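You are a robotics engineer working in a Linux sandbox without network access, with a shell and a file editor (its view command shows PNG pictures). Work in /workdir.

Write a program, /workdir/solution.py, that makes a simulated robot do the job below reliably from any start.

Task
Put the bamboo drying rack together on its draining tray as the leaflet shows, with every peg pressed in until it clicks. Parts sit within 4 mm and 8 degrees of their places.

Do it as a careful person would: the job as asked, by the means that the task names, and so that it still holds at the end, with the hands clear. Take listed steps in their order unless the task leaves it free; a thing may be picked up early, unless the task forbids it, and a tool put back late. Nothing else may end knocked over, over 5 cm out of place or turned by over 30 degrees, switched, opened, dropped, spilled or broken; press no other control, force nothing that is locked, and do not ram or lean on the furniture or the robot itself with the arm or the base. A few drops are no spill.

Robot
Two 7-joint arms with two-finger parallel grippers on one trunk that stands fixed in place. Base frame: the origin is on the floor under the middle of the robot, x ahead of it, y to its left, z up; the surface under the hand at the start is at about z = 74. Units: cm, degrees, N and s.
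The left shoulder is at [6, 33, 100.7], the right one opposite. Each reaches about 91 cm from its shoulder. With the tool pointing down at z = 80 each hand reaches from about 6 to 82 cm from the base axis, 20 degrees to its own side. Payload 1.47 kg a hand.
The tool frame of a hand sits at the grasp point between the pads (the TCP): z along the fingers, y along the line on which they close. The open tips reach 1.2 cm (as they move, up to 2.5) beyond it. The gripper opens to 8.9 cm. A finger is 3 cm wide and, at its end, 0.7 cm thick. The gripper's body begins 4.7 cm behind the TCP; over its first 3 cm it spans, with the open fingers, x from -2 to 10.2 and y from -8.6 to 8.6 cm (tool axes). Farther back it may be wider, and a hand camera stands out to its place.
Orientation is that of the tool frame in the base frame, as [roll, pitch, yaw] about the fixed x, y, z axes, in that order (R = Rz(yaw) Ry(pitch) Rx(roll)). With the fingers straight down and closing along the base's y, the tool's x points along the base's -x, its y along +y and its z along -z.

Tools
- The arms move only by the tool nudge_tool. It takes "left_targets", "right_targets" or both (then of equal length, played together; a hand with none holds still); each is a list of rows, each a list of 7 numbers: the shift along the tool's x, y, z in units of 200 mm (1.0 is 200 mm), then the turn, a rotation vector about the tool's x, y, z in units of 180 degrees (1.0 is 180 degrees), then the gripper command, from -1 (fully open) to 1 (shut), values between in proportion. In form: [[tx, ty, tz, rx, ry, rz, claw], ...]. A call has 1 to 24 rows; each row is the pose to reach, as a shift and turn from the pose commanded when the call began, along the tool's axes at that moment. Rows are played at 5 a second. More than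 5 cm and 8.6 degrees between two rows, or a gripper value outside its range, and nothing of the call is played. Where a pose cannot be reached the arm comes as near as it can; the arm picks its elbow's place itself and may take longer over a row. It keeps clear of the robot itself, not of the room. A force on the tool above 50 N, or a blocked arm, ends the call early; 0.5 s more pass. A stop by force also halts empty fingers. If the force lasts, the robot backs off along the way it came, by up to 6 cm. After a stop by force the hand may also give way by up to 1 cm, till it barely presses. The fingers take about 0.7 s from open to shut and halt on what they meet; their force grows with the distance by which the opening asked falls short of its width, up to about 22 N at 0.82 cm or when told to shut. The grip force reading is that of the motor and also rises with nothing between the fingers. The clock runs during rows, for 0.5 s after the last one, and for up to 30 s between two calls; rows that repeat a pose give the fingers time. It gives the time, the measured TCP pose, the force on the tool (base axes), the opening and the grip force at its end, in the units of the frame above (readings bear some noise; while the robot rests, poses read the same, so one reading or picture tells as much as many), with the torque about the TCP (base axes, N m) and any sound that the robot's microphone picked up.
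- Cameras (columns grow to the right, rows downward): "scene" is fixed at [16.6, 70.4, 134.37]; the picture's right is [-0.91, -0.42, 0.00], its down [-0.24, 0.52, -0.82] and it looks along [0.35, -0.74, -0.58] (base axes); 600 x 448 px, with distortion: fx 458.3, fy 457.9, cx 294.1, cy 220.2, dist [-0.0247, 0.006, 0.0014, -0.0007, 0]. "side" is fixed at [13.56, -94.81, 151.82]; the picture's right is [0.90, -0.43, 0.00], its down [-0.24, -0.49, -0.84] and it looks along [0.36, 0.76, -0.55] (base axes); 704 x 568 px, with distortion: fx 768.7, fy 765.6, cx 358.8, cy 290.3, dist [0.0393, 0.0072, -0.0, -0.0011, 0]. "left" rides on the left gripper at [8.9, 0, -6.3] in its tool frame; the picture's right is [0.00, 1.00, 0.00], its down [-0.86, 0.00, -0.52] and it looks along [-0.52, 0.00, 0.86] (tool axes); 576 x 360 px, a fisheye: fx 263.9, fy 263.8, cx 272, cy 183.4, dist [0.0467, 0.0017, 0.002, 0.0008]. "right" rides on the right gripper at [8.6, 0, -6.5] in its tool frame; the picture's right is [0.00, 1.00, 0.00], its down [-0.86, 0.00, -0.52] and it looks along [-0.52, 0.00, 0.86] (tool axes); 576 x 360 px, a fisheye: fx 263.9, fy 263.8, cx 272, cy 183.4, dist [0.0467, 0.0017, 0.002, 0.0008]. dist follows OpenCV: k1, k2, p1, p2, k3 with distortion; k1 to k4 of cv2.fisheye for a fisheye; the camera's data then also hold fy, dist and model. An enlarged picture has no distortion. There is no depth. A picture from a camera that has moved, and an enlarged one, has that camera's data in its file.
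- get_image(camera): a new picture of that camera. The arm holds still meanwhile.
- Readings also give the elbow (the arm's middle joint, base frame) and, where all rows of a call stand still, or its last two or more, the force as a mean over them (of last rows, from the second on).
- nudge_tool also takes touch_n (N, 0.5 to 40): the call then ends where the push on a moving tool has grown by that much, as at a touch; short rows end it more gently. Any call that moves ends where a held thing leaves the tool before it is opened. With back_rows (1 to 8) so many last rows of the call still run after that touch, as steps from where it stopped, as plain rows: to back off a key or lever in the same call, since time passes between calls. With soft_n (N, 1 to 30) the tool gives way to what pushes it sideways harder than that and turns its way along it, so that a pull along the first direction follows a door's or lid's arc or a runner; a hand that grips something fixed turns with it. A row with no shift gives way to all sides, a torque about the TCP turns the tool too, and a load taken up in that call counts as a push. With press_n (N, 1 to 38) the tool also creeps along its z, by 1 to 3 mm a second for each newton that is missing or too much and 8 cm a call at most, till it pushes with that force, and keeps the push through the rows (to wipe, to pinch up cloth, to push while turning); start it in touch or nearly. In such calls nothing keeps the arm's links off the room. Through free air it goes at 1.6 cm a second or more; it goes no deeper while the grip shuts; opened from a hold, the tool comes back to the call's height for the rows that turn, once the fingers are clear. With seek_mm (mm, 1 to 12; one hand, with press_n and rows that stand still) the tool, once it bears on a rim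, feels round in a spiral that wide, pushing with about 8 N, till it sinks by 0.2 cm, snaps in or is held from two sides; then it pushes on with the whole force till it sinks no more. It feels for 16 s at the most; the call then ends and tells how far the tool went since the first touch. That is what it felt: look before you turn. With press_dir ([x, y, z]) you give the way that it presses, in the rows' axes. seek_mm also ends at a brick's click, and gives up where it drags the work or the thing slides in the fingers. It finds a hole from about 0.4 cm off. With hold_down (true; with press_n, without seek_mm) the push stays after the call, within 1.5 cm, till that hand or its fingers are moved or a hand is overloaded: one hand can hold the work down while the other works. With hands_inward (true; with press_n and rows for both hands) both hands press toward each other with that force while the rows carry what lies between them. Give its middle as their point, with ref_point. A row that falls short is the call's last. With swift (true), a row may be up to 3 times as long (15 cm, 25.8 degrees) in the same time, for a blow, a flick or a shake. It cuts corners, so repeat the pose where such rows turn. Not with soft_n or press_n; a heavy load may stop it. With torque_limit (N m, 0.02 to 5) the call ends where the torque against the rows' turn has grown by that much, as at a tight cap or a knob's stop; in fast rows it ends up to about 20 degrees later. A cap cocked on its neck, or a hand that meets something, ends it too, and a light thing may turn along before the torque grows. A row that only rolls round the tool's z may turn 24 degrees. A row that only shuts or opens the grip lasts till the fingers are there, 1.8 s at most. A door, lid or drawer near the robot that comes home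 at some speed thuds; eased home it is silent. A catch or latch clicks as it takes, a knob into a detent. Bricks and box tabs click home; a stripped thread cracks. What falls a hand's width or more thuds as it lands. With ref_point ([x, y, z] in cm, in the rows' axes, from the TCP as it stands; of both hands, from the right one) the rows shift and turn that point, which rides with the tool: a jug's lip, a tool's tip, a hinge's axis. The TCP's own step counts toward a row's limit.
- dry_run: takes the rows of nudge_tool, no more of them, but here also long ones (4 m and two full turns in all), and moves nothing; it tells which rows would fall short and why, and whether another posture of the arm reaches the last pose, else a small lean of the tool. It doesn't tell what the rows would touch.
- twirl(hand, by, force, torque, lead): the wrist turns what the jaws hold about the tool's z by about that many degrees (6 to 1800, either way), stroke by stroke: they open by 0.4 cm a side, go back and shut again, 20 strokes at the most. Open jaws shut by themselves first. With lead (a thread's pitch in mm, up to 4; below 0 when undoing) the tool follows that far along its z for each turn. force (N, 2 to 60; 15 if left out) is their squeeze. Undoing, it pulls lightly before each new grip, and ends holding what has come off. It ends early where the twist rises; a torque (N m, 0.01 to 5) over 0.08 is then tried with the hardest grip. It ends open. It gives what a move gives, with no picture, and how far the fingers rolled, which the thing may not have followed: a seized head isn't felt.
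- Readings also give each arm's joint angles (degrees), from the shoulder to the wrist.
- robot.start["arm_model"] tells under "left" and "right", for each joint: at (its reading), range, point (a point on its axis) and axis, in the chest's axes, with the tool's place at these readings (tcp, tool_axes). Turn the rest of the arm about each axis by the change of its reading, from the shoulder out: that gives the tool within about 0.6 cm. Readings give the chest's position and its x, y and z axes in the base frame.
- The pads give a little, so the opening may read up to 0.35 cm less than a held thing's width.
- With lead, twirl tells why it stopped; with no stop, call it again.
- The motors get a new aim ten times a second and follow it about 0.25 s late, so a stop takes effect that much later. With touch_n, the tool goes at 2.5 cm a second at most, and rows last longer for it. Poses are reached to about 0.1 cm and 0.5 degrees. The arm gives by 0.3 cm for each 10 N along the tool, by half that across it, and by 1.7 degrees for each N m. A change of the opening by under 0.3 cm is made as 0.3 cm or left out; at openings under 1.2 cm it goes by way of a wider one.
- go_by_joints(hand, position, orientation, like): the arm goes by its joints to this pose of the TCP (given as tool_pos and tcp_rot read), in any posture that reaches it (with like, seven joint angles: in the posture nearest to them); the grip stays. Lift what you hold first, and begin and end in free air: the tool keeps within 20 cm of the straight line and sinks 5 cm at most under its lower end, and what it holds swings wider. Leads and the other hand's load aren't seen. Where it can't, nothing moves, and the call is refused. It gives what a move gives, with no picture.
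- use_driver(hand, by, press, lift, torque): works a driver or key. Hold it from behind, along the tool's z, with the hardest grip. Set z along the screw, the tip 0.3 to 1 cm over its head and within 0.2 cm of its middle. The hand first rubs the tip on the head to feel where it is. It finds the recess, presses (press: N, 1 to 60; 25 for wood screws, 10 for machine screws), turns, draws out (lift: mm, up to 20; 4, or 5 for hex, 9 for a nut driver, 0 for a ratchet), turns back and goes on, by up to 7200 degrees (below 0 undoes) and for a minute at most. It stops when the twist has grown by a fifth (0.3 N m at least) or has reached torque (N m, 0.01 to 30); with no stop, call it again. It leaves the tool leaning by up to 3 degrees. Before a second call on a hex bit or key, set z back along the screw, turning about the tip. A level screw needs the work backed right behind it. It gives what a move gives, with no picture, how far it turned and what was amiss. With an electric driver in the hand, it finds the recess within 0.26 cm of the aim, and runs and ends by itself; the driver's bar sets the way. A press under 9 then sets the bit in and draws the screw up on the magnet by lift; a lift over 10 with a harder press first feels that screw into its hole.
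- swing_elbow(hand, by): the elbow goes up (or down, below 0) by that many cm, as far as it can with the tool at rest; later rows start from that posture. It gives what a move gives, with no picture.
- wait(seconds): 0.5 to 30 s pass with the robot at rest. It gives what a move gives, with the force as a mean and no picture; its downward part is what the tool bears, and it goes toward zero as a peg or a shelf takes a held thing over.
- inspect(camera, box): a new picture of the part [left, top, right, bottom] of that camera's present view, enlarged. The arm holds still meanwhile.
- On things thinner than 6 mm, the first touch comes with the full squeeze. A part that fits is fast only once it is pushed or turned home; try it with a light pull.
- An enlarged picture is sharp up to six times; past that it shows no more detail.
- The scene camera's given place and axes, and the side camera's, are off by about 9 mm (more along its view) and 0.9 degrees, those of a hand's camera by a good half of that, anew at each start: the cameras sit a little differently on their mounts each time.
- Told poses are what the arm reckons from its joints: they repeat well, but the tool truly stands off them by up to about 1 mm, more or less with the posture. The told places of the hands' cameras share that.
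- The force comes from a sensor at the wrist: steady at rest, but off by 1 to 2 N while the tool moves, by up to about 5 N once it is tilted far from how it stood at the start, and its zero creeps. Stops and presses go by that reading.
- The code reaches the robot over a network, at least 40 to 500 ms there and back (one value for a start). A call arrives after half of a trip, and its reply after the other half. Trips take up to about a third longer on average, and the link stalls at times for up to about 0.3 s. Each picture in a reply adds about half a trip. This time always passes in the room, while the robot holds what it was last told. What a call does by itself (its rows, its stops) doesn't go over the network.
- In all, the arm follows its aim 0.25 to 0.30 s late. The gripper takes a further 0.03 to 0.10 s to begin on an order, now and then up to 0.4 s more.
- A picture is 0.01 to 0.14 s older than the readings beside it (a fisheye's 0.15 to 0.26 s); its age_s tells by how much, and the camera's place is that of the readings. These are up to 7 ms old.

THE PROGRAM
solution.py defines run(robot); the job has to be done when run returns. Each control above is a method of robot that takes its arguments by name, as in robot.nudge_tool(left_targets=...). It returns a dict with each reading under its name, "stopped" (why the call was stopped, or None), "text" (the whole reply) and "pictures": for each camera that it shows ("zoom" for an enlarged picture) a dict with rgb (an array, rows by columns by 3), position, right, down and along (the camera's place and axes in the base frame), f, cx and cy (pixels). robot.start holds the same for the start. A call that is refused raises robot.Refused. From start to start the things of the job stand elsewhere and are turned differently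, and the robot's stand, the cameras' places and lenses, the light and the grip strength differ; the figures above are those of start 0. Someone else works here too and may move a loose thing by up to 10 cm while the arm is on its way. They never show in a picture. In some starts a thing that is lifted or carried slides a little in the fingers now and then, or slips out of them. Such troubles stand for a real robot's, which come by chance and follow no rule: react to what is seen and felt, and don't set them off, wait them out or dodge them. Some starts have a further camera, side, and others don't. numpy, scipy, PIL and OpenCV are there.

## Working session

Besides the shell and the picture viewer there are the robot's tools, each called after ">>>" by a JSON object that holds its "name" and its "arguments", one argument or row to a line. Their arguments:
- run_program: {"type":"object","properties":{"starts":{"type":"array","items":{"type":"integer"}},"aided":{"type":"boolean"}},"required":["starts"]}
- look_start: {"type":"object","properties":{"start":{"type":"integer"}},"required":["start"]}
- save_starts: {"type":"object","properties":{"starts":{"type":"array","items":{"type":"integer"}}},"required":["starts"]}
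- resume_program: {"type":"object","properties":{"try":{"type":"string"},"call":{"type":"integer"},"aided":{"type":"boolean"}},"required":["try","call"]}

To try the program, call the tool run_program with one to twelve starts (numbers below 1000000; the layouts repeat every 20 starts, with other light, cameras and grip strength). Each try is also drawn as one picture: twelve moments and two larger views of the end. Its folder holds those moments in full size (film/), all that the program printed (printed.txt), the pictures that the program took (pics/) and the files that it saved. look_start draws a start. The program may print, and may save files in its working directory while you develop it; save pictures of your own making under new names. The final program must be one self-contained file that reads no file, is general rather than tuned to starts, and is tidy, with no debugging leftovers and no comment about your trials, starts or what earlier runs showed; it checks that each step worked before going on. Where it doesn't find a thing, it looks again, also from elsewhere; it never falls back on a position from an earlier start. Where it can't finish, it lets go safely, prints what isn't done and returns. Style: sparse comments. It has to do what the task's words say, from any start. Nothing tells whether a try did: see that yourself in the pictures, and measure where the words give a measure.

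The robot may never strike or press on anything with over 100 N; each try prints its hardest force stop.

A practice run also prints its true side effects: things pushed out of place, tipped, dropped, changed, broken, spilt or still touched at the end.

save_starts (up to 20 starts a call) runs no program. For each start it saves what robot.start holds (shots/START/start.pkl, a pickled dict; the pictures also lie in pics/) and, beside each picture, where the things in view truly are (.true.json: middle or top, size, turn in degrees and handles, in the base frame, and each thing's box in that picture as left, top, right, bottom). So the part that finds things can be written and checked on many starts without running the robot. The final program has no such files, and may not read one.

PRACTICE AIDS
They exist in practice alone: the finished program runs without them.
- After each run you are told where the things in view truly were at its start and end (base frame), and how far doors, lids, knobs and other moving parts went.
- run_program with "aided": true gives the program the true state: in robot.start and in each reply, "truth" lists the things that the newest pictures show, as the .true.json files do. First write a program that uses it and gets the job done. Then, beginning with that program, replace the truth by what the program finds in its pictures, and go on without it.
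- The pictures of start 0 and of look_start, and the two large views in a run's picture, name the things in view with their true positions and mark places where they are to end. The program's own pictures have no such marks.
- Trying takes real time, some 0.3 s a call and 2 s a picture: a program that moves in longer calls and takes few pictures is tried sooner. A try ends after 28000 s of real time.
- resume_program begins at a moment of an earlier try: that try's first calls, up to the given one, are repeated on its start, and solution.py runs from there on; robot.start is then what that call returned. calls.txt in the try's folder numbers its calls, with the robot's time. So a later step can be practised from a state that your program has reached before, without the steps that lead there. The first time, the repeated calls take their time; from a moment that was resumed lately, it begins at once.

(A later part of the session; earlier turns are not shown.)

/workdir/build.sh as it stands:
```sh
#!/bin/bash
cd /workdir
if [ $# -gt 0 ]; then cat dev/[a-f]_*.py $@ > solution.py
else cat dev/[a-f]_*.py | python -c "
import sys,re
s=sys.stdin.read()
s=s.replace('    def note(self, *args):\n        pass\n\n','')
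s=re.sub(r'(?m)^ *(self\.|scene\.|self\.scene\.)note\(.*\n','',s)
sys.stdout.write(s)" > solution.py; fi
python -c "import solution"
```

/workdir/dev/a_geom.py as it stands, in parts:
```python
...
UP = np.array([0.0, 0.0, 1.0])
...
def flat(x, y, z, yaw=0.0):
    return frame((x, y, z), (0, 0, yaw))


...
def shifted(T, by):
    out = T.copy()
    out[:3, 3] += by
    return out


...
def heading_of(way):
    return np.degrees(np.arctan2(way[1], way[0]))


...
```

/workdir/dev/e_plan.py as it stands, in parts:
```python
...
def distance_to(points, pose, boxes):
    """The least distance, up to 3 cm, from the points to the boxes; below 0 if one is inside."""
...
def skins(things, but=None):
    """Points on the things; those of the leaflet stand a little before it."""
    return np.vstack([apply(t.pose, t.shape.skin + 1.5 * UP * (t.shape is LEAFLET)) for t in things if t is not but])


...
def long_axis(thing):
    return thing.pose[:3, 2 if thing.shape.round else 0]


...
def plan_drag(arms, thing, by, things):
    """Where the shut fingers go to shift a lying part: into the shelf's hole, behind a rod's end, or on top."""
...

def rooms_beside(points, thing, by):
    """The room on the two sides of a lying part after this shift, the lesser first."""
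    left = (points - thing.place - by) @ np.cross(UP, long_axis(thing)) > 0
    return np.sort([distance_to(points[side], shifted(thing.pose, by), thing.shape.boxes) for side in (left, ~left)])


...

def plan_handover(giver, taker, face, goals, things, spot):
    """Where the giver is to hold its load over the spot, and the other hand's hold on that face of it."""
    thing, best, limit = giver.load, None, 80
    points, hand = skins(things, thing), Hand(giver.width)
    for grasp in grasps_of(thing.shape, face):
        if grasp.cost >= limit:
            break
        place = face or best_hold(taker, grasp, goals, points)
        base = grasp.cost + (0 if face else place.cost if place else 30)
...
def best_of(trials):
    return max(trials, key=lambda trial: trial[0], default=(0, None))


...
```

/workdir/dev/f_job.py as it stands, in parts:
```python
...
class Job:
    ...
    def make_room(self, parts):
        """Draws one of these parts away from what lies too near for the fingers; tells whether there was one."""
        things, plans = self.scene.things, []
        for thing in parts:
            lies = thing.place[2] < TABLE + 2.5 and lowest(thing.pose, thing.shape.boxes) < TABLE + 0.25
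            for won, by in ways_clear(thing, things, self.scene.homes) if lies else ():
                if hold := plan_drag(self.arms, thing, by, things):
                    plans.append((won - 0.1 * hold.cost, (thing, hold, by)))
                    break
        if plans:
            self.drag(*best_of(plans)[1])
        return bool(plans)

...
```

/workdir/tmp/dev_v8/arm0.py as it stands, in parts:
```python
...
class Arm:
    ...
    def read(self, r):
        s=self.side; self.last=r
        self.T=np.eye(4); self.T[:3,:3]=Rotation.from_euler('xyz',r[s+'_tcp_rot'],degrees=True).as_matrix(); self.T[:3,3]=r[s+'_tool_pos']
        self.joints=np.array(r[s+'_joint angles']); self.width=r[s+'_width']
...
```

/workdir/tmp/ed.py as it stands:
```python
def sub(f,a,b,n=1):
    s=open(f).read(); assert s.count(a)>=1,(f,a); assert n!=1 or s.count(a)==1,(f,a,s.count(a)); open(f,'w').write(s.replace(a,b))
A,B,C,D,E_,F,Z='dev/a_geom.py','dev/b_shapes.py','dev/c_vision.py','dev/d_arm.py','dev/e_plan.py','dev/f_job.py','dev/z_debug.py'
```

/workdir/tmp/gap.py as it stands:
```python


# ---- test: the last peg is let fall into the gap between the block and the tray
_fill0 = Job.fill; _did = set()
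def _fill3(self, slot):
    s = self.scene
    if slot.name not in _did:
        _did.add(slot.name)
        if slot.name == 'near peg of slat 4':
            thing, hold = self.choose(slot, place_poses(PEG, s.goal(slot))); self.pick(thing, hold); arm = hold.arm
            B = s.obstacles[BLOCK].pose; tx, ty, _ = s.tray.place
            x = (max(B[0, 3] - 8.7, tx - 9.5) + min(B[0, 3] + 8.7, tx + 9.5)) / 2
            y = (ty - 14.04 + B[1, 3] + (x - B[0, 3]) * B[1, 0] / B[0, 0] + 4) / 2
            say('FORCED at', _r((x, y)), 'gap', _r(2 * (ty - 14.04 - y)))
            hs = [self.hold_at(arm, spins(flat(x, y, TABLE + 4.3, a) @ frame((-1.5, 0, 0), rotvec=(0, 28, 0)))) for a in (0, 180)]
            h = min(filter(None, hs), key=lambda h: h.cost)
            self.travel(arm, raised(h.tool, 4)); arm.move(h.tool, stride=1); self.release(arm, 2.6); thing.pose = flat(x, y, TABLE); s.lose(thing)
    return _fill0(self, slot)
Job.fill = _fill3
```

```bash
cd /workdir && cat dev/a_geom.py dev/d_arm.py; sed -n 1,258p dev/b_shapes.py
```

```text
"""Assembles the bamboo drying rack: rails, slats, shelf, pegs, cup. Units: cm, degrees, N."""
import collections
import contextlib
import functools
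import itertools

import cv2
import numpy as np
from scipy.ndimage import uniform_filter
from scipy.spatial.transform import Rotation

UP = np.array([0.0, 0.0, 1.0])
DOWN_TOOL = np.diag([-1.0, 1.0, -1.0, 1.0])


class Trouble(Exception):
    """A step that did not work out and may be tried anew."""


def unit(v):
    v = np.asarray(v, float)
    return v / np.maximum(np.linalg.norm(v, axis=-1, keepdims=True), 1e-9)


def frame(position=(0, 0, 0), rotvec=(0, 0, 0)):
    T = np.eye(4)
    T[:3, :3] = cv2.Rodrigues(np.radians(np.asarray(rotvec, float)))[0]
    T[:3, 3] = position
    return T


def flat(x, y, z, yaw=0.0):
    return frame((x, y, z), (0, 0, yaw))


def inv(T):
    out = np.eye(4)
    out[:3, :3] = T[:3, :3].T
    out[:3, 3] = -T[:3, :3].T @ T[:3, 3]
    return out


def apply(T, points):
    return np.asarray(points, float) @ T[:3, :3].T + T[:3, 3]


def shifted(T, by):
    out = T.copy()
    out[:3, 3] += by
    return out


def raised(T, dz):
    return shifted(T, UP * dz)


def at_height(T, z):
    return raised(T, z - T[2, 3])


def rotvec_of(T):
    return Rotation.from_matrix(T[:3, :3]).as_rotvec(degrees=True)


def heading_of(way):
    return np.degrees(np.arctan2(way[1], way[0]))


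def yaw_of(T):
    return heading_of(T[:, 0])


def wrap(angle):
    return (angle + 180) % 360 - 180


def angle_between(a, b):
    return np.degrees(np.arccos(np.clip(unit(a) @ unit(b), -1, 1)))


def swing(a, b):
    """Rotation vector of the shortest turn from direction a to direction b."""
    return unit(np.cross(a, b)) * angle_between(a, b)


def swung(T, axis, position):
    """The pose at that position, turned the shortest way till its z lies along the axis."""
    out = frame(rotvec=swing(T[:3, 2], axis)) @ T
    out[:3, 3] = position
    return out


def gap(A, B):
    return np.linalg.norm(A[:3, 3] - B[:3, 3]), np.linalg.norm(rotvec_of(inv(A) @ B))


# ---------------------------------------------------------------- moving

OPEN = 8.87


class Arm:
    def __init__(self, robot, side):
        self.robot, self.side = robot, side
        self.sign = 1 if side == "left" else -1
        start = robot.start
        model = start["arm_model"][side]
        points = np.array(model["point"])
        self.shoulder = points[1] @ np.array(start["chest axes"]) + start["chest position"]
        self.span = np.linalg.norm(points[3] - points[1]) + np.linalg.norm(points[4] - points[3])
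        wrist = (points[5] - model["tcp"]) @ np.array(model["tool_axes"]).T
        self.wrist_back, self.wrist_aside = -wrist[2], np.hypot(*wrist[:2])
        self.camera = Camera()
        self.load = None
        self.clicked = False
        self.read(start)
        self.aim, self.settled, self.opening = self.pose, 1, OPEN
        self.idle_force = self.force
        self.mount = inv(self.pose) @ camera_pose(start["pictures"][side])

    def read(self, reply):
        self.pose = frame(reply[self.side + "_tool_pos"])
        self.pose[:3, :3] = Rotation.from_euler("xyz", reply[self.side + "_tcp_rot"], degrees=True).as_matrix()
        self.joints = np.array(reply[self.side + "_joint angles"])
        self.width = reply[self.side + "_width"]
        self.force = np.array(reply[self.side + "_ft_force"])
        self.listen(reply)
        if self.load:
            self.load.pose = self.pose @ self.load.offset

    @property
    def push(self):
        return self.force - self.idle_force

    def listen(self, reply):
        self.clicked |= any(word in str(reply.get("heard")) for word in ("snap", "click"))

    def reach(self, tool):
        """How much of the arm's stretch is left at this pose, and about how far its last joint is turned."""
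        x, y, z = apply(inv(tool), self.shoulder)
        spare = self.span - np.hypot(np.hypot(x, y) - self.wrist_aside, z + self.wrist_back)
        return spare, np.degrees(np.arctan2(-y, -x))

    def path(self, start, goal, twist, stride):
        """Straight steps to the goal, rolling the way round that the wrist allows."""
        lean = swing(start[:3, 2], goal[:3, 2])
        leant = swung(start, goal[:3, 2], goal[:3, 3])
        roll = rotvec_of(inv(leant) @ goal)[2]
        wanted = twist + wrap(self.reach(leant)[1] - twist) - self.reach(goal)[1]
        roll += 360 * round((wanted - roll) / 360)
        shift = goal[:3, 3] - start[:3, 3]
        n = int(np.ceil(max(1, np.linalg.norm(shift) / stride, np.hypot(np.linalg.norm(lean), roll) / 8)))
        steps = []
        for t in np.arange(1, n + 1) / n:
            steps.append(frame(rotvec=lean * t) @ start @ frame(rotvec=(0, 0, roll * t)))
            steps[-1][:3, 3] = start[:3, 3] + shift * t
        return steps

    def route(self, goals, stride):
        twist = self.reach(self.aim)[1]
        twist += 360 * round((self.sign * self.joints[6] - twist) / 360)
        steps = [self.aim]
        for goal in goals:
            steps += self.path(steps[-1], goal, twist, stride)
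            twist = self.reach(goal)[1]
        return steps[1:]

    def play(self, steps, **options):
        """Plays the poses as rows; tells whether nothing stopped them."""
        for part in np.array_split(steps, np.ceil(len(steps) / 24)):
            changes = inv(self.aim) @ part
            rows = [[*d[:3, 3] / 20, *rotvec_of(d) / 180, 1 - 2 * self.opening / OPEN] for d in changes]
            try:
                reply = self.robot.nudge_tool(**{self.side + "_targets": np.array(rows).tolist()}, **options)
            except self.robot.Refused as refusal:
                raise Trouble(refusal) from refusal
            self.read(reply)
            self.aim = part[-1]
            if reply["stopped"] or "press_n" in options or "as far as the arm can" in reply["text"]:
                self.aim, self.settled = self.pose, 0
            if reply["stopped"]:
                return False
        return True

    def move(self, *goals, stride=4.0):
        """Goes through the goals in free air; tells whether it got there."""
        if not self.play(self.route(goals, stride) + [goals[-1]]):
            return False
        # Rows count from the commanded pose, which after a stop is known only through the readings.
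        miss = inv(self.aim) @ self.pose
        distance, angle = gap(self.pose, goals[-1])
        self.settled = self.settled + 1 if distance < 0.15 and angle < 0.6 else 1
        self.aim = self.aim @ frame(miss[:3, 3] / self.settled, rotvec_of(miss) / self.settled)
        return distance < 0.6 and angle < 2.5

    def feel(self, *goals, force, stride):
        """Goes slowly through the goals; tells whether a touch of that force ended the move."""
        return not self.play(self.route(goals, stride) + [goals[-1]], touch_n=force)

    def feel_round(self):
        """Feels round for a hole on whose rim the load stands."""
        self.play([self.aim] * 4, press_n=8, seek_mm=5, press_dir=(-self.aim[2, :3]).tolist())

    def wipe(self, by):
        """Shifts the hand slowly while it presses lightly down."""
        steps = [self.aim] * 4 + self.route([shifted(self.aim, by)], 0.3)
        self.play(steps, press_n=5, press_dir=(-self.aim[2, :3]).tolist())

    def grip(self, opening):
        self.opening = opening
        self.play([self.aim] * 2)

    def look(self):
        reply = self.robot.get_image(camera=self.side)
        self.listen(reply)
        return View(reply["pictures"][self.side], self.camera, self.pose, self.width)

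    def looking(self, eye, target, heading):
        """The tool pose that puts the camera at `eye`, looking at the target."""
        camera = flat(0, 0, 0, heading) @ DOWN_TOOL @ self.mount
        return swung(camera, np.subtract(target, eye), eye) @ inv(self.mount)

    def park(self):
        """Takes the hand out of the way and brings the elbow back up if it has wandered."""
        home = flat(38, 42 * self.sign, TABLE + 32, 90 * self.sign) @ DOWN_TOOL
        arrived = self.move(raised(self.aim, max(0, TABLE + 24 - self.aim[2, 3])), home)
        if abs(self.joints[2]) > 35 or not arrived:
            x, y, _ = home[:3, 3] - self.shoulder
            like = [-self.sign * np.degrees(np.arctan2(y, x)), -25, 0, 125, 0, 80, self.sign * self.reach(home)[1]]
            orientation = Rotation.from_matrix(home[:3, :3]).as_euler("xyz", degrees=True)
            with contextlib.suppress(self.robot.Refused):
                self.read(self.robot.go_by_joints(hand=self.side, position=home[:3, 3].tolist(),
                                                  orientation=orientation.tolist(), like=np.array(like).tolist()))
                self.aim, self.settled = self.pose, 0


# ---------------------------------------------------------------- the kit

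TABLE = 74.0
SHINE, COOL, WHITE, YELLOW = range(4)  # the picture channels in which an edge shows best
FLOOR = 0.4  # the tray's floor above the table
RAIL_Y = 6.0
NOTCH_X = (-10.6, -6.2, -1.8, 2.6)
SHELF_X = 8.8
HOLE_X = 3.0
TENON = 1.0


def box(x, y, z):
    return np.array([sorted(x), sorted(y), sorted(z)], float).T


def box_points(boxes, step):
    """Points all over the faces of the boxes."""
    out = []
    for lo, hi in boxes:
        axes = [np.linspace(a, b, int(np.ceil((b - a) / step)) + 1) for a, b in zip(lo, hi)]
        grid = np.stack(np.meshgrid(*axes, indexing="ij"), -1).reshape(-1, 3)
        out.append(grid[((grid == lo) | (grid == hi)).any(1)])
    return np.vstack(out)


EDGE = np.dtype([(name, float, 3) for name in ("point", "tangent", "out", "face", "beyond")] + [("channel", int)])


def line_edge(a, b, out, face, channel=SHINE, step=0.5):
    """Samples along the edge of a face; `out` is the way out of that face."""
    a, b = np.array(a, float), np.array(b, float)
    length = np.linalg.norm(b - a)
    along = np.linspace(0.2, length - 0.2, max(4, int(length / step)))
    return [(a + unit(b - a) * t, unit(b - a), out, face, out, channel) for t in along]


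def ring_edge(x, z, radius, outward, face_z, channel=SHINE):
    angles = np.linspace(0, 2 * np.pi, 2 * int(5 + 6 * radius), endpoint=False)
    return [(r * radius + (x, 0, z), np.cross(UP, r), outward * r, face_z * UP, outward * r, channel)
            for r in np.c_[np.cos(angles), np.sin(angles), 0 * angles]]


def silhouette(edges):
    """The same edges, for where only one of their two faces is seen."""
    return [(point, tangent, unit(np.add(face, beyond)), face, beyond, YELLOW)
            for point, tangent, _, face, beyond, _ in edges]


class Shape:
    """Boxes for hiding and clearance, points well inside, and edges to match in pictures."""
    round = bamboo = False
    hides = False  # whether it stands tall enough to hide parts
    steep = 0.15  # how squarely a face has to look at the camera

    def __init__(self, name, size, boxes, edges=(), core=(), step=0.6):
        self.name, self.size = name, np.array(size, float)
        self.boxes = np.array(boxes)
        self.edges = np.array(list(edges), EDGE)
        self.core = np.array(core, float)
        self.skin = box_points(self.boxes, step)

    def shown(self, edges, eyes, ups):
        """For each eye and upward direction in the shape's frame: which edges show."""
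        rays = unit(eyes[:, None] - edges["point"])
        face, beyond = (rays * edges["face"]).sum(2), (rays * edges["beyond"]).sum(2)
        lit = (edges["channel"] != SHINE) | (ups @ edges["face"].T > 0.6)
        return np.where(edges["channel"] == YELLOW, face * beyond < 0, (face > self.steep) & lit)

    def outline(self, pose, eye):
        return self.edges[self.shown(self.edges, apply(inv(pose), [eye]), pose[2:3, :3])[0]]


class Bar(Shape):
    """A bar along x, with notches (middle, width) cut into its top or, at a depth below 0, its underside."""
    bamboo = hides = True

    def __init__(self, name, size, notches, depth, holes=(), hole_radius=0.0):
        hx, hy, hz = np.array(size) / 2
        s = np.sign(depth)
        cuts = [-hx] + [x + k * w / 2 for x, w in notches for k in (-1, 1)] + [hx]
        floor = s * hz - depth
        boxes = [box((-hx, hx), (-hy, hy), (-s * hz, floor))]
        corners = []  # the two ends of an edge and the two faces that meet there
        for k in (-1, 1):
            corners += [((-hx, k * hy, -s * hz), (hx, k * hy, -s * hz), (0, k, 0), (0, 0, -s)),
                        ((k * hx, -hy, -s * hz), (k * hx, hy, -s * hz), (k, 0, 0), (0, 0, -s))]
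        for i, (a, b) in enumerate(zip(cuts, cuts[1:])):
            z = floor if i % 2 else s * hz
            corners += [((a, k * hy, z), (b, k * hy, z), (0, k, 0), (0, 0, s)) for k in (-1, 1)]
            if i % 2:
                continue
            boxes.append(box((a, b), (-hy, hy), (floor, z)))
            for x, k in ((a, -1), (b, 1)):
                foot, chamfer = (floor, 0.05 * (depth > 0)) if abs(x) < hx else (-z, 0)
                corners.append(((x - k * chamfer, -hy, z), (x - k * chamfer, hy, z), (k, 0, 0), (0, 0, s)))
                if abs(z - foot) > 0.5:
                    corners += [((x, j * hy, foot), (x, j * hy, z), (k, 0, 0), (0, j, 0)) for j in (-1, 1)]
        edges = []
        for a, b, one, other in corners:
            step = 0.5 if a[0] != b[0] else 0.25
            line = line_edge(a, b, one, other, step=step)
            edges += line + line_edge(a, b, other, one, step=step) + silhouette(line)
        for x, k in itertools.product(holes, (-1, 1)):
            edges += ring_edge(x, k * hz, hole_radius, -1, k)
        along = np.array([0.9, -0.9, 0.45, -0.45, 0.7, -0.7, 0.2, -0.2]) * hx
        core = [(x, 0, 0) for x in along if hole_radius < 1 or abs(x) > 3]
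        super().__init__(name, size, boxes, edges, core)
        self.period = 360 if depth > 0 else 180


class Rod(Shape):
    """A round thing along z. Its edges are given in a frame whose x points at the eye."""
    round = hides = True
    period = 360

    def __init__(self, name, steps, edges, core=()):
        boxes = [box((-radius * a, radius * a), (-radius * b, radius * b), span)
                 for radius, span in steps for a, b in ((0.95, 0.4), (0.4, 0.95), (0.72, 0.72))]
        radius, (_, top) = steps[0]
        super().__init__(name, (2 * radius, 2 * radius, 2 * top), boxes, edges, core)


def flanks(radius, low, high, channel):
    return [(point, tangent, out, (1, 0, 0), (-1, 0, 0), channel) for k in (-1, 1)
            for point, tangent, out, *_ in line_edge((0, k * radius, low), (0, k * radius, high), (0, k, 0), UP, step=0.3)]


class Peg(Rod):
    bamboo = True
    steep = 0.7

    def __init__(self, radius=0.64, half=4.25, tenon_radius=0.4):
        shoulder = TENON - half
        edges = flanks(radius, shoulder, half - 0.2, YELLOW) + flanks(tenon_radius, -half, shoulder, YELLOW)
        edges += ring_edge(0, half - 0.05, radius - 0.04, 1, 1) + silhouette(ring_edge(0, half - 0.05, radius, 1, 1))
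        edges += silhouette(ring_edge(0, shoulder, radius, 1, -1) + ring_edge(0, -half, tenon_radius - 0.1, 1, -1))
        core = [(0, 0, z) for z in (3.4, -2.7, 1.2, -1.2, 2.3)]
        super().__init__("peg", [(radius, (shoulder, half)), (tenon_radius, (-half, shoulder))], edges, core)


class Cup(Rod):
    def __init__(self, radius=2.2, half=5.0):
        edges = ring_edge(0, half, radius, 1, 1, WHITE) + ring_edge(0, half, radius - 0.3, -1, 1, WHITE)
        edges += flanks(radius, -half, half, WHITE)
        edges += [(point, tangent, end, out, end, WHITE)
                  for k in (-1, 1) for point, tangent, out, end, *_ in ring_edge(0, k * half, radius, 1, k)]
        core = [(x, y, z) for x, y in ((0, 1.5), (0, -1.5), (1.5, 0), (-1.5, 0)) for z in (4, -4)]
        super().__init__("cup", [(radius, (-half, half))], edges, core)

    def shown(self, edges, eyes, ups):
        """Only what faces up is white; an upright face takes on the table's colour."""
        return super().shown(edges, eyes, ups) & (ups @ edges["face"].T > 0.5)


class Leaflet(Shape):
    """The card that stands behind the tray, from the middle of its lower edge, with y up its face."""
    hides = True

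    def __init__(self, half=21.0, height=30.0):
        edges = line_edge((-half, 0, 0), (half, 0, 0), (0, -1, 0), UP, WHITE, 1.0)
        for k in (-1, 1):
            edges += line_edge((k * half, 0, 0), (k * half, 10, 0), (k, 0, 0), UP, WHITE)
        super().__init__("leaflet", (2 * half, height, 1), [box((-half, half), (0, height), (-1, 0))], edges, step=2.0)


class Tray(Shape):
    """The tray, from the middle of its underside, with x along the rails."""
    period = 180

    def __init__(self, hx=14.036, hy=9.518, rim=1.40, wall=1.52, inner=0.796, outer=1.107, end=13.126, bead=0.175):
        boxes = [box((-13.8, 13.8), (-9.3, 9.3), (0, FLOOR))]
        edges = []
        x, y, z = hx - bead, hy - bead, rim - bead
        for k in (-1, 1):
            boxes += [box((-13, 13), (k * 9.25, k * 9.45), (0, z)), box((k * 13.75, k * 13.95), (-8.5, 8.5), (0, z))]
            edges += line_edge((-12.6, k * y, z), (12.6, k * y, z), (0, k, 0), UP, COOL)
            edges += line_edge((k * x, -8.1, z), (k * x, 8.1, z), (k, 0, 0), UP, COOL)
            for c in (-RAIL_Y, RAIL_Y):
                boxes.append(box((k * end, k * 13.5), (c - outer, c + outer), (0, wall)))
                edges += line_edge((k * end, c - 0.7, wall), (k * end, c + 0.7, wall), (-k, 0, 0), UP, WHITE)
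                for j in (-1, 1):
                    boxes.append(box((k * 11, k * end), (c + j * inner, c + j * outer), (0, wall)))
                    for d, out in ((inner, -j), (outer, j)):
                        edges += line_edge((k * 11.1, c + j * d, wall), (k * 12.9, c + j * d, wall),
                                           (0, out, 0), UP, WHITE, step=0.3)
        core = [(x, y, 0) for x in (12.3, -12.3, 6, -6) for y in (8, -8, 0)]
        super().__init__("tray", (28, 19, rim), boxes, edges, core)
        self.bead = bead

    def shown(self, edges, eyes, ups):
        toward = (unit(eyes[:, None] - edges["point"]) * edges["out"]).sum(2)
        return np.where(edges["channel"] == COOL, toward < 0.15, toward > 0.08)

    def outline(self, pose, eye):
        edges = super().outline(pose, eye)
        side = unit(np.cross(edges["tangent"], edges["point"] - apply(inv(pose), eye)))
        side *= np.sign((side * (edges["out"] + UP)).sum(1))[:, None]
        edges["point"] += self.bead * side * (edges["channel"] == COOL)[:, None]
        return edges


TRAY = Tray()
RAIL = Bar("rail", (26, 1.4, 3.2), [(x, 1.92) for x in NOTCH_X] + [(SHELF_X, 5.76)], 1.0)
SLAT = Bar("slat", (17, 1.8, 2.0), [(-RAIL_Y, 1.56), (RAIL_Y, 1.56)], -0.4, (-HOLE_X, HOLE_X), 0.43)
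SHELF = Bar("shelf", (17, 5.6, 1.6), [(-RAIL_Y, 1.56), (RAIL_Y, 1.56)], -0.4, (0,), 2.32)
PEG = Peg()
CUP = Cup()
LEAFLET = Leaflet()
BLOCK = Shape("peg block", (17.4, 8, 1.8), [box((-8.7, 8.7), (-4, 4), (0, 1.8))])


class Thing:
    def __init__(self, shape, pose):
        self.shape, self.pose = shape, pose
        self.offset = None  # its pose in the tool's frame while it is held
        self.origin = pose  # where it was last picked up
        self.share = None  # how well the last picture bore it out, if that showed it
        self.failures = collections.Counter()  # by arm

    @property
    def place(self):
        return self.pose[:3, 3]


def tip_reach(width):
    """How far the fingertips stand beyond the TCP; they swing on links 5.5 cm long."""
    return np.sqrt(5.5 ** 2 - ((width - 2) / 2) ** 2) - 3.02


def finger_boxes(width):
    e, w = tip_reach(width), width / 2
    out = []
    for k in (-1, 1):
        out += [box((-1.55, 1.55), (k * w, k * (w + 0.7)), (e - 4.0, e)),
                box((-1.0, 1.0), (k * w, k * (w + 1.35)), (e - 4.0, e - 0.7)),
                box((-1.3, 1.3), (k * w, k * (w + 2.0)), (e - 5.4, e - 4.0)),
                box((-1.5, 1.5), (k * min(w + 0.3, 1.5), k * (w + 3.4)), (-7.0, e - 5.4))]
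    return np.array(out)


BODY_BOXES = np.array([box((-2.3, 2.3), (-6.2, 6.2), (-7.7, -4.7)), box((-5.8, 3.8), (-5.2, 5.2), (-14, -7.7)),
                       box((-5, 5), (-5, 5), (-30, -14)), box((6.5, 11), (-2.2, 2.2), (-9.8, -4.9)),
                       box((3, 8), (-1, 1), (-13, -7.7))])


def hand_boxes(width):
    """The whole hand, with a margin round its body."""
    return np.vstack([finger_boxes(width), BODY_BOXES + [[-0.6], [0.6]]])


class Hand(Shape):
    hides = True

    def __init__(self, width):
        super().__init__("hand", (0, 0, 0), np.vstack([finger_boxes(width), BODY_BOXES]), step=0.8)
```

```bash
cd /workdir && export OMP_NUM_THREADS=1 && ./build.sh dev/z_debug.py && time python tmp/t60.py; cat dev/z_debug.py
```

```text
(49.6, -25.4) pick None [(2.71, [-11.7, 2.7]), (2.19, [-11.8, 2.2]), (2.08, [9.5, -0.1]), (1.67, [-11.9, 1.7]), (1.67, [9.5, 0.3])] 10 5.0
   drag 2 [ 9.5 -0.1  0. ] [ 43.3 -24.7  74.3] right 6.0 17.3
(49.2, -23.45) pick None [(2.74, [10.6, -2.8]), (2.48, [11.7, -2.6]), (1.97, [11.8, -2.1]), (1.94, [-10.5, -0.0]), (1.5, [-10.5, -0.5])] 10 3.7
   drag 3 [-10.5  -0.   -0. ] [ 55.6 -24.2  74.3] right 4.8 33.3
(48, -24.5) pick None [(1.4, [-12.0, 0.1]), (1.06, [12.0, -0.1]), (0.63, [-8.5, -0.3])] 3 1.8
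   drag 0 [-12.    0.1  -0. ] [ 54.3 -24.4  74.3] right 3.9 4.1
(49.2, -23.9) pick None [(2.75, [10.7, -2.5]), (2.45, [11.8, -2.2]), (1.93, [11.9, -1.7]), (1.51, [-10.5, 0.1]), (1.42, [11.9, -1.2])] 9 3.7
   drag 3 [-10.5   0.1  -0. ] [ 55.5 -24.4  74.3] right 3.7 31.6
(49.2, -24.5) pick None [(2.12, [11.9, -1.6]), (2.02, [-11.9, 1.6]), (1.6, [12.0, -1.0]), (1.5, [-12.0, 1.0]), (1.09, [10.0, -0.4])] 8 4.0
   drag 0 [11.9 -1.6  0. ] [ 42.9 -23.6  74.3] right 5.3 6.3
(46, -24.5) pick 19.6 [(2.51, [-7.7, 2.1]), (2.47, [-8.3, 1.8]), (2.36, [-10.8, 1.9]), (2.02, [-11.9, 1.6]), (1.5, [-12.0, 1.0])] 10 1.9
   drag 3 [-11.9   1.6  -0. ] [ 52.3 -24.8  74.8] right 7.4 24.3
(52, -23.5) pick None [(2.95, [9.0, -2.9]), (2.87, [10.6, -2.9]), (2.61, [11.7, -2.7]), (2.09, [11.8, -2.2]), (1.57, [11.9, -1.7])] 10 2.8
   drag 6 [-12.    0.1  -0. ] [ 58.3 -24.5  74.3] right 3.5 43.0
(57, -24.5) pick 10.3 [(2.21, [6.8, -1.8]), (2.05, [7.3, -1.6]), (1.73, [7.4, -1.3]), (1.4, [7.4, -1.0]), (1.08, [7.5, -0.7])] 12 1.4
   drag 0 [ 6.8 -1.8  0. ] [ 50.6 -24.3  74.3] right 3.7 4.7
(41, -25.4) pick None [(2.58, [-10.6, 2.8]), (2.31, [-11.2, 2.5]), (1.73, [-10.8, 1.9]), (1.26, [-10.9, 1.4]), (0.78, [-11.0, 1.0])] 7 1.8
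   drag 4 [-11.   1.  -0.] [ 47.4 -24.8  74.5] right 7.6 20.1


# ======== development logging (not part of the final program)
import pickle, time, traceback
_LOG = []; _LOOKS = []; _JOB = [None]; _TRUTH = [None]; _EVENTS = []
def _r(v, n=2): return np.round(np.asarray(v, float), n).tolist()
def _e(T): return _r(np.r_[T[:3, 3], rotvec_of(T)])
def say(*a): _LOG.append(' '.join(map(str, a)))
class _Robot:
    def __init__(self, robot): self.r = robot; self.start = robot.start; self.Refused = robot.Refused; self.n = 0
    def __getattr__(self, name):
        f = getattr(self.r, name)
        def call(**kw):
            try: reply = f(**kw)
            except self.Refused as e: say('REFUSED', name, e); raise
            self.n += 1
            side = 'left' if 'left_targets' in kw or kw.get('hand') == 'left' else 'right'
            if name == 'get_image':
                _TRUTH[0] = reply.get('truth')
                if reply.get('heard'): say('  HEARD', reply['heard'])
            else:
                o = {k: v for k, v in kw.items() if not k.endswith('targets') and k not in ('press_dir', 'like', 'position', 'orientation')}
                keep = [l for l in reply['text'].split('\n') if not l.startswith(('left_', 'right_', 'time', 'chest', 'truth')) and 'joints allow' not in l]
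                say(f"  #{self.n} t{reply['time']:.0f} {side[0]} {len(kw.get(side+'_targets', []))}r {o or ''} p{reply[side+'_tool_pos']} F{reply[side+'_ft_force']} w{reply[side+'_width']} g{reply[side+'_grip_force']:.0f} J{_r(reply[side+'_joint angles'],0)}", ' | '.join(keep)[:300])
            return reply
        return call
_NAMES = {RAIL: 'notched rail', SLAT: 'drilled slat', SHELF: 'cup shelf', CUP: 'chopstick cup', PEG: 'bamboo peg'}
def _true(thing):
    T = _TRUTH[0]
    if not T: return ''
    T = T['things'] if isinstance(T, dict) else T
    c = [t for t in T if t.get('name') == _NAMES.get(thing.shape) and 'centre' in t]
    if not c: return ''
    t = min(c, key=lambda t: np.linalg.norm(np.array(t['centre']) - thing.place))
    return f"TRUE-est{_r(np.array(t['centre']) - thing.place)} tilt{t.get('tilt')}"
_look = Arm.look
def _look2(self):
    v = _look(self); s = _JOB[0].scene
    _LOOKS.append(dict(side=self.side, pic=dict(v.lens), tool=v.tool, width=self.width, error=self.camera.error.copy(), gains=self.camera.gains, n=self.robot.n, truth=_TRUTH[0],
                       things=[(t.shape.name, t.pose.copy(), t in s.seated) for t in s.things if t is not None and t.shape.name != 'hand']))
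    say(f'  #{self.robot.n} look {len(_LOOKS)-1}', 'miss', _r(self.pose[:3, 3] - self.aim[:3, 3]))
    return v
Arm.look = _look2
def _note(self, kind, *a):
    if kind in ('observe', 'held'):
        old, new, share, extra = a[:4]
        axes = extra if kind == 'held' else np.eye(3)
        say(f'   {kind} {old.shape.name} at {_r(new.place)} d{_r(np.r_[(new.place-old.place)@axes, rotvec_of(new.pose@inv(old.pose))@axes])} s{share:.2f}' + (f'/{extra}' if kind == 'observe' else ''), *a[4:], _true(new))
    else: say('  ', kind, *[_e(x) if isinstance(x, np.ndarray) and x.shape == (4, 4) else _r(x) if isinstance(x, (float, np.floating, np.ndarray)) else x for x in a])
Scene.note = _note
def _wrap(name, before=None, after=None):
    f = getattr(Job, name)
    def g(self, *a, **k):
        if before: say(before(self, *a, **k))
        try: out = f(self, *a, **k)
        except Trouble as t:
            if not hasattr(t, 'said'): t.said = 1; say(f'TROUBLE in {name}: {t}'); _EVENTS.append(f'#{self.robot.n} {_SLOT[0]}: {str(t)[4:]}')
            raise
        if after: say(after(self, out))
        return out
    setattr(Job, name, g)
_SLOT = ['']
def _plan(thing, h):
    return f" plan {h.arm.side} {thing.shape.name} {_r(thing.place,1)} face{h.grasp.face} c{h.cost:.1f} tips{_r(apply(h.grasp.tool,(0,0,2.4)),1)} (%.1f %d ln%d) o{h.opening:.1f}" % (*h.arm.reach(h.tool), angle_between(h.tool[:3, 2], -UP))
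def _fill(j, s): _SLOT[0] = s.name; return f'== {s.name}'
_wrap('fill', _fill)
_wrap('check_rack', lambda j: '== CHECK'); _wrap('take', lambda j, t, h: _plan(t, h)); _wrap('place'); _wrap('travel'); _wrap('choose'); _wrap('pick'); _wrap('hand_over', lambda j, *a: ' HANDOVER'); _wrap('set_down', lambda j, *a: ' SET DOWN'); _wrap('press_top', lambda j, *a: ' PRESS TOP')
_wrap('drag', lambda j, t, h, by: f' DRAG by {_r(by,1)}' + _plan(t, h), lambda j, o: ' DRAGGED')
_wrap('seek', lambda j, s, t: f' SEEK {s.name} {_r(t,1)}')
_wrap('survey', None, lambda j, o: 'SURVEY ' + '; '.join(f'{t.shape.name} {_r(t.place[:2])} {yaw_of(t.pose):.0f}' for t in j.scene.things) + ' cams ' + str([(_e(a.camera.error), _r(a.camera.gains)) for a in j.arms]))
_init = Job.__init__
def _init2(self, robot): _JOB[0] = self; _init(self, robot)
Job.__init__ = _init2
_run = run
def run(robot):
    t0 = time.time()
    try: _run(_Robot(robot))
    except Exception: say(traceback.format_exc()); print(traceback.format_exc()[-400:])
    open('log.txt', 'w').write('\n'.join(_LOG) + '\n')
    for l in _LOOKS: l['pic']['rgb'] = cv2.imencode('.png', np.asarray(l['pic']['rgb']))[1]
    pickle.dump(_LOOKS, open('looks.pkl', 'wb'))
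    print(f"real {time.time()-t0:.0f}s", len(_EVENTS), "troubles")

real	3m31.820s
user	3m15.036s
sys	0m16.740s
```

```bash
cd /workdir && export OMP_NUM_THREADS=1 && python - <<'EOF'
exec(open('tmp/ed.py').read())
s=open(E_).read()
i=s.index('def rooms_beside'); j=s.index('def plan_handover')
s=s[:i]+'''def rooms_round(points, thing, by):
    """The least room round a lying part after this shift, and the room on its two sides, the lesser first."""
    axis, pose = long_axis(thing), shifted(thing.pose, by)
    along, across = np.array([axis, np.cross(UP, axis)]) @ (points - pose[:3, 3]).T
    zones = np.where(np.abs(along) > thing.shape.size.max() / 2, 0, 1 + (across > 0))
    rooms = [distance_to(points[zones == zone], pose, thing.shape.boxes) for zone in range(3)]
    return min(rooms), np.sort(rooms[1:])


def ways_clear(thing, things, homes):
    """Shifts that win room, push nothing else and stay about where parts have lain: best first, with their worth."""
    points, ways = skins(things, thing), []
    places = np.array([t.place for t in (thing, *homes)])
    low, high = places.min(0) - 2, places.max(0) + 2
    least_before, beside_before = rooms_round(points, thing, 0)
    turns = [90, *np.arange(-15, 15.1, 2.5)] if thing.shape.round else range(0, 180, 15)
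    for turn, sense in itertools.product(turns, (1, -1)):
        stops = []
        for length in np.arange(0.5, 12.1, 0.5):
            by = sense * length * flat(0, 0, 0, heading_of(long_axis(thing)) + turn)[:3, 0]
            (least, beside), end = rooms_round(points, thing, by), thing.place + by
            if least < min(least_before - 0.1, 0.2) or np.any((end < low) | (end > high)):
                break
            stops.append(((beside - beside_before) @ (1, 0.6) - 0.05 * length, by))
        won, by = best_of(stops[3:])
        if won > 0.3:
            slant = abs(turn) % 90 * thing.shape.round  # a rod goes best straight along or across itself
            ways.append((won / (1 + slant / 4), by))
    return sorted(ways, key=lambda way: -way[0])


'''+s[j:]
open(E_,'w').write(s)
sub(F,'''            for won, by in ways_clear(thing, things, self.scene.homes) if lies else ():
                if hold := plan_drag(self.arms, thing, by, things):
                    plans.append((won - 0.1 * hold.cost, (thing, hold, by)))''','''            for worth, by in ways_clear(thing, things, self.scene.homes) if lies else ():
                if hold := plan_drag(self.arms, thing, by, things):
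                    plans.append((worth - 0.1 * hold.cost, (thing, hold, by)))''')
EOF
./build.sh dev/z_debug.py && time python tmp/t60.py
```

```text
(49.6, -25.4) pick None [(1.92, [6.5, 0.2]), (1.36, [6.5, -0.1]), (1.01, [6.5, 0.5]), (0.6, [6.5, 0.8]), (0.57, [-11.7, 2.7])] 12 2.7
   drag 1 [ 6.5 -0.1  0. ] [ 43.3 -24.7  74.3] right 6.0 9.3
(49.2, -23.45) pick None [(2.08, [-8.0, -0.0]), (1.07, [-8.0, -0.3]), (0.62, [-8.0, -0.7]), (0.6, [11.7, -2.6]), (0.58, [10.6, -2.8])] 12 2.5
   drag 0 [-8. -0. -0.] [ 55.6 -24.2  74.3] right 4.8 3.4
(48, -24.5) pick None [(0.31, [-12.0, 0.1]), (0.28, [-6.0, -0.2]), (0.27, [8.0, -0.1])] 3 1.8
   drag 0 [-12.    0.1  -0. ] [ 54.3 -24.4  74.3] right 3.9 3.7
(49.2, -23.9) pick None [(1.26, [-8.0, -0.3]), (0.99, [-8.0, 0.1]), (0.59, [11.8, -2.2]), (0.58, [10.7, -2.5]), (0.56, [-8.0, -0.6])] 10 2.4
   drag 0 [-8.  -0.3 -0. ] [ 55.6 -24.3  74.3] right 3.9 3.2
(49.2, -24.5) pick None [(0.8, [7.0, 0.0]), (0.74, [11.9, -1.6]), (0.71, [12.0, -1.0]), (0.7, [-11.9, 1.6]), (0.68, [7.0, -0.3])] 10 2.6
   drag 0 [7. 0. 0.] [ 42.8 -24.5  74.3] right 0.4 1.8
(46, -24.5) pick 19.6 [(0.8, [-5.0, -0.0]), (0.71, [12.0, -1.0]), (0.7, [-11.9, 1.6]), (0.68, [-10.8, 1.9]), (0.67, [10.5, -0.5])] 12 2.0
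   drag 0 [-5. -0. -0.] [ 52.4 -24.5  74.3] right 0.4 2.0
(52, -23.5) pick None [(1.18, [-11.0, 0.1]), (0.75, [11.7, -2.7]), (0.73, [11.8, -2.2]), (0.7, [11.9, -1.7]), (0.7, [10.6, -2.9])] 12 2.7
   drag 0 [-11.    0.1  -0. ] [ 58.3 -24.5  74.3] right 3.5 2.9
(57, -24.5) pick 10.3 [(1.66, [-0.0, -2.0]), (0.3, [7.3, -1.6]), (0.3, [6.8, -1.8]), (0.26, [7.4, -1.3]), (0.21, [7.4, -1.0])] 5 1.7
   drag 0 [-0. -2. -0.] [ 57.  -24.5  75.3] right 0.0 0.3
(41, -25.4) pick None [(2.61, [0.0, 3.0]), (2.21, [-11.0, -0.0]), (1.36, [-11.0, 0.5]), (0.98, [-11.0, 1.0]), (0.77, [-10.9, 1.4])] 8 2.1
   drag 0 [0. 3. 0.] [ 41.  -25.2  75.3] right 2.2 0.6
real	0m48.759s
user	0m47.486s
sys	0m1.256s
```

```bash
cd /workdir && ./build.sh dev/z_debug.py tmp/gap.py
```

```text
(no output)
```

>>> {"name": "run_program", "arguments": {
  "starts": [717,709,719,715]
}}

```text
start 717: the program ran to its end; ended at 1004 s after 414 calls; force stops 0; side effects: none; picture: runs/030_start717/film.png
truly, at the start (base frame, cm): notched rail middle [39.0, -7.9, 75.6], turned -81.0 degrees; notched rail middle [31.7, -2.2, 75.6], turned 93.0 degrees; drilled slat middle [36.4, 20.5, 75.0], turned 1.0 degrees; drilled slat middle [40.8, 16.8, 75.0], turned 5.0 degrees; drilled slat middle [45.3, 21.3, 75.0], turned 2.0 degrees; drilled slat middle [50.4, 19.3, 75.0], turned 1.0 degrees; cup shelf middle [62.7, 21.5, 74.8], turned -88.0 degrees; chopstick cup middle [38.7, -39.5, 79.0], turned -57.0 degrees; bamboo peg middle [36.5, -28.0, 79.1], turned -90.0 degrees; bamboo peg middle [36.5, -32.5, 79.1], turned -90.0 degrees; bamboo peg middle [40.9, -28.0, 79.1], turned -90.0 degrees; bamboo peg middle [40.9, -32.5, 79.1], turned -90.0 degrees; bamboo peg middle [45.3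, -28.0, 79.1], turned -90.0 degrees; bamboo peg middle [45.3, -32.5, 79.1], turned -90.0 degrees; bamboo peg middle [49.7, -28.0, 79.1], turned -90.0 degrees; bamboo peg middle [49.7, -32.5, 79.1], turned -90.0 degrees
truly, at the end (base frame, cm): notched rail middle [61.0, -8.9, 76.0], turned -90.0 degrees; notched rail middle [49.0, -8.8, 76.0], turned -90.0 degrees; drilled slat middle [55.0, -2.6, 77.2], turned 90.0 degrees; drilled slat middle [55.0, 1.8, 77.2], turned 90.0 degrees; drilled slat middle [54.9, -7.1, 77.2], turned 90.0 degrees; drilled slat middle [55.0, -11.5, 77.2], turned 90.0 degrees; cup shelf middle [54.9, -17.7, 77.0], turned -90.0 degrees; chopstick cup middle [54.9, -17.6, 79.4], turned -27.0 degrees; bamboo peg middle [51.9, -7.1, 81.5], turned -60.0 degrees; bamboo peg middle [52.0, -11.4, 81.5], turned -55.0 degrees; bamboo peg middle [58.0, -11.5, 81.5], turned -72.0 degrees; bamboo peg middle [57.9, -7.1, 81.5], turned -72.0 degrees; bamboo peg middle [58.0, -2.6, 81.6], turned -58.0 degrees; bamboo peg middle [52.0, -2.6, 81.5], turned -60.0 degrees; bamboo peg middle [58.0, 1.7, 81.5], turned -61.0 degrees; bamboo peg middle [52.0, 1.8, 81.5], turned -60.0 degrees
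The rack is assembled.
real 1750s 4 troubles

start 709: the program ran to its end; ended at 1079 s after 413 calls; force stops 0; side effects: none; picture: runs/030_start709/film.png
truly, at the start (base frame, cm): notched rail middle [44.2, -6.2, 75.6], turned -93.0 degrees; notched rail middle [51.5, -3.5, 75.6], turned -88.0 degrees; drilled slat middle [44.3, 19.5, 75.0], turned 12.0 degrees; drilled slat middle [51.2, 24.7, 75.0], turned 12.0 degrees; drilled slat middle [56.9, 21.5, 75.0], turned -1.0 degrees; drilled slat middle [63.3, 22.1, 75.0], turned 3.0 degrees; cup shelf middle [71.9, 23.4, 74.8], turned 4.0 degrees; chopstick cup middle [62.9, -35.0, 79.0], turned 116.0 degrees; bamboo peg middle [46.5, -23.0, 79.1], turned -90.0 degrees; bamboo peg middle [46.5, -27.5, 79.1], turned -90.0 degrees; bamboo peg middle [50.9, -23.0, 79.1], turned -90.0 degrees; bamboo peg middle [50.9, -27.5, 79.1], turned -90.0 degrees; bamboo peg middle [55.3, -23.0, 79.1], turned -90.0 degrees; bamboo peg middle [55.3, -27.5, 79.1], turned -90.0 degrees; bamboo peg middle [59.7, -23.0, 79.1], turned -90.0 degrees; bamboo peg middle [59.7, -27.5, 79.1], turned -90.0 degrees
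truly, at the end (base frame, cm): notched rail middle [59.2, -3.7, 76.0], turned -90.0 degrees; notched rail middle [71.2, -3.7, 76.0], turned -90.0 degrees; drilled slat middle [65.2, 6.9, 77.2], turned 90.0 degrees; drilled slat middle [65.2, 2.5, 77.2], turned 90.0 degrees; drilled slat middle [65.2, -6.4, 77.2], turned 90.0 degrees; drilled slat middle [65.1, -1.9, 77.2], turned 90.0 degrees; cup shelf middle [65.2, -12.6, 77.0], turned 90.0 degrees; chopstick cup middle [65.3, -12.7, 79.4], turned 146.0 degrees; bamboo peg middle [62.2, -6.4, 81.5], turned -44.0 degrees; bamboo peg middle [68.2, -6.4, 81.5], turned -71.0 degrees; bamboo peg middle [62.2, 2.5, 81.5], turned -71.0 degrees; bamboo peg middle [68.1, -1.9, 81.5], turned -48.0 degrees; bamboo peg middle [68.2, 6.8, 81.5], turned -48.0 degrees; bamboo peg middle [62.1, -1.9, 81.5], turned -62.0 degrees; bamboo peg middle [62.2, 6.9, 81.5], turned -46.0 degrees; bamboo peg middle [68.2, 2.5, 81.5], turned 0.0 degrees
The rack is assembled.
real 1956s 5 troubles

start 719: the program ran to its end; ended at 943 s after 370 calls; force stops 0; side effects: none; picture: runs/030_start719/film.png
truly, at the start (base frame, cm): notched rail middle [35.0, -2.6, 75.6], turned 81.0 degrees; notched rail middle [42.3, -4.9, 75.6], turned -89.0 degrees; drilled slat middle [35.8, 21.7, 75.0], turned -166.0 degrees; drilled slat middle [42.3, 21.1, 75.0], turned -2.0 degrees; drilled slat middle [47.8, 21.6, 75.0], turned -1.0 degrees; drilled slat middle [56.9, 22.0, 75.0], turned 168.0 degrees; cup shelf middle [70.8, 27.6, 74.8], turned -99.0 degrees; chopstick cup middle [36.6, -36.0, 79.0], turned 145.0 degrees; bamboo peg middle [38.0, -25.0, 79.1], turned -84.0 degrees; bamboo peg middle [38.5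, -29.5, 79.1], turned -84.0 degrees; bamboo peg middle [42.4, -24.5, 79.1], turned -84.0 degrees; bamboo peg middle [42.9, -29.0, 79.1], turned -84.0 degrees; bamboo peg middle [46.8, -24.1, 79.1], turned -84.0 degrees; bamboo peg middle [47.3, -28.5, 79.1], turned -84.0 degrees; bamboo peg middle [51.2, -23.6, 79.1], turned -84.0 degrees; bamboo peg middle [51.6, -28.1, 79.1], turned -84.0 degrees
truly, at the end (base frame, cm): notched rail middle [49.2, -3.7, 76.0], turned -90.0 degrees; notched rail middle [61.2, -3.7, 76.0], turned -90.0 degrees; drilled slat middle [55.1, 6.9, 77.2], turned -90.0 degrees; drilled slat middle [55.1, 2.6, 77.2], turned 90.0 degrees; drilled slat middle [55.2, -1.8, 77.2], turned 90.0 degrees; drilled slat middle [55.1, -6.2, 77.2], turned -90.0 degrees; cup shelf middle [55.1, -12.5, 77.0], turned -90.0 degrees; chopstick cup middle [55.1, -12.6, 79.4], turned 175.0 degrees; bamboo peg middle [58.1, -6.2, 81.5], turned -78.0 degrees; bamboo peg middle [52.1, -6.3, 81.5], turned -114.0 degrees; bamboo peg middle [58.2, -1.8, 81.5], turned -65.0 degrees; bamboo peg middle [52.1, 2.6, 81.5], turned -54.0 degrees; bamboo peg middle [58.1, 2.6, 81.5], turned -66.0 degrees; bamboo peg middle [52.2, -1.8, 81.5], turned -53.0 degrees; bamboo peg middle [58.1, 6.9, 81.5], turned -66.0 degrees; bamboo peg middle [52.1, 6.9, 81.5], turned -42.0 degrees
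The rack is assembled.
real 1634s 3 troubles

start 715: the program ran to its end; ended at 1254 s after 379 calls; force stops 0; side effects: none; picture: runs/030_start715/film.png
truly, at the start (base frame, cm): notched rail middle [50.8, -25.2, 75.6], turned -10.0 degrees; notched rail middle [39.0, 5.2, 75.6], turned -94.0 degrees; drilled slat middle [34.2, 33.0, 75.0], turned 1.0 degrees; drilled slat middle [37.9, 30.1, 75.0], turned 1.0 degrees; drilled slat middle [46.5, 36.2, 75.0], turned -174.0 degrees; drilled slat middle [51.0, 31.8, 75.0], turned 1.0 degrees; cup shelf middle [58.2, 32.6, 74.8], turned -180.0 degrees; chopstick cup middle [59.2, -14.3, 79.0], turned 48.0 degrees; bamboo peg middle [34.3, -12.7, 79.1], turned -96.0 degrees; bamboo peg middle [33.8, -17.2, 79.1], turned -96.0 degrees; bamboo peg middle [38.7, -13.2, 79.1], turned -96.0 degrees; bamboo peg middle [38.2, -17.7, 79.1], turned -96.0 degrees; bamboo peg middle [43.1, -13.7, 79.1], turned -96.0 degrees; bamboo peg middle [42.6, -18.2, 79.1], turned -96.0 degrees; bamboo peg middle [47.4, -14.2, 79.1], turned -96.0 degrees; bamboo peg middle [46.9, -18.7, 79.1], turned -96.0 degrees
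truly, at the end (base frame, cm): notched rail middle [50.3, 6.1, 76.0], turned -86.0 degrees; notched rail middle [62.2, 6.8, 76.0], turned -87.0 degrees; drilled slat middle [56.4, 3.9, 77.2], turned 94.0 degrees; drilled slat middle [56.1, 8.2, 77.2], turned 94.0 degrees; drilled slat middle [55.6, 17.0, 77.2], turned -86.0 degrees; drilled slat middle [55.8, 12.6, 77.2], turned 94.0 degrees; cup shelf middle [56.7, -2.3, 77.0], turned -86.0 degrees; chopstick cup middle [56.8, -2.3, 79.4], turned 57.0 degrees; bamboo peg middle [53.1, 8.1, 81.5], turned -87.0 degrees; bamboo peg middle [59.3, 4.0, 81.5], turned -87.0 degrees; bamboo peg middle [58.6, 17.2, 81.5], turned 21.0 degrees; bamboo peg middle [52.8, 12.4, 81.5], turned -75.0 degrees; bamboo peg middle [58.8, 12.8, 81.5], turned 21.0 degrees; bamboo peg middle [52.5, -10.1, 74.6], turned 73.0 degrees; bamboo peg middle [52.6, 16.8, 81.5], turned -63.0 degrees; bamboo peg middle [59.1, 8.4, 81.5], turned -75.0 degrees
Not done: near peg of slat 4
real 2158s 9 troubles
```

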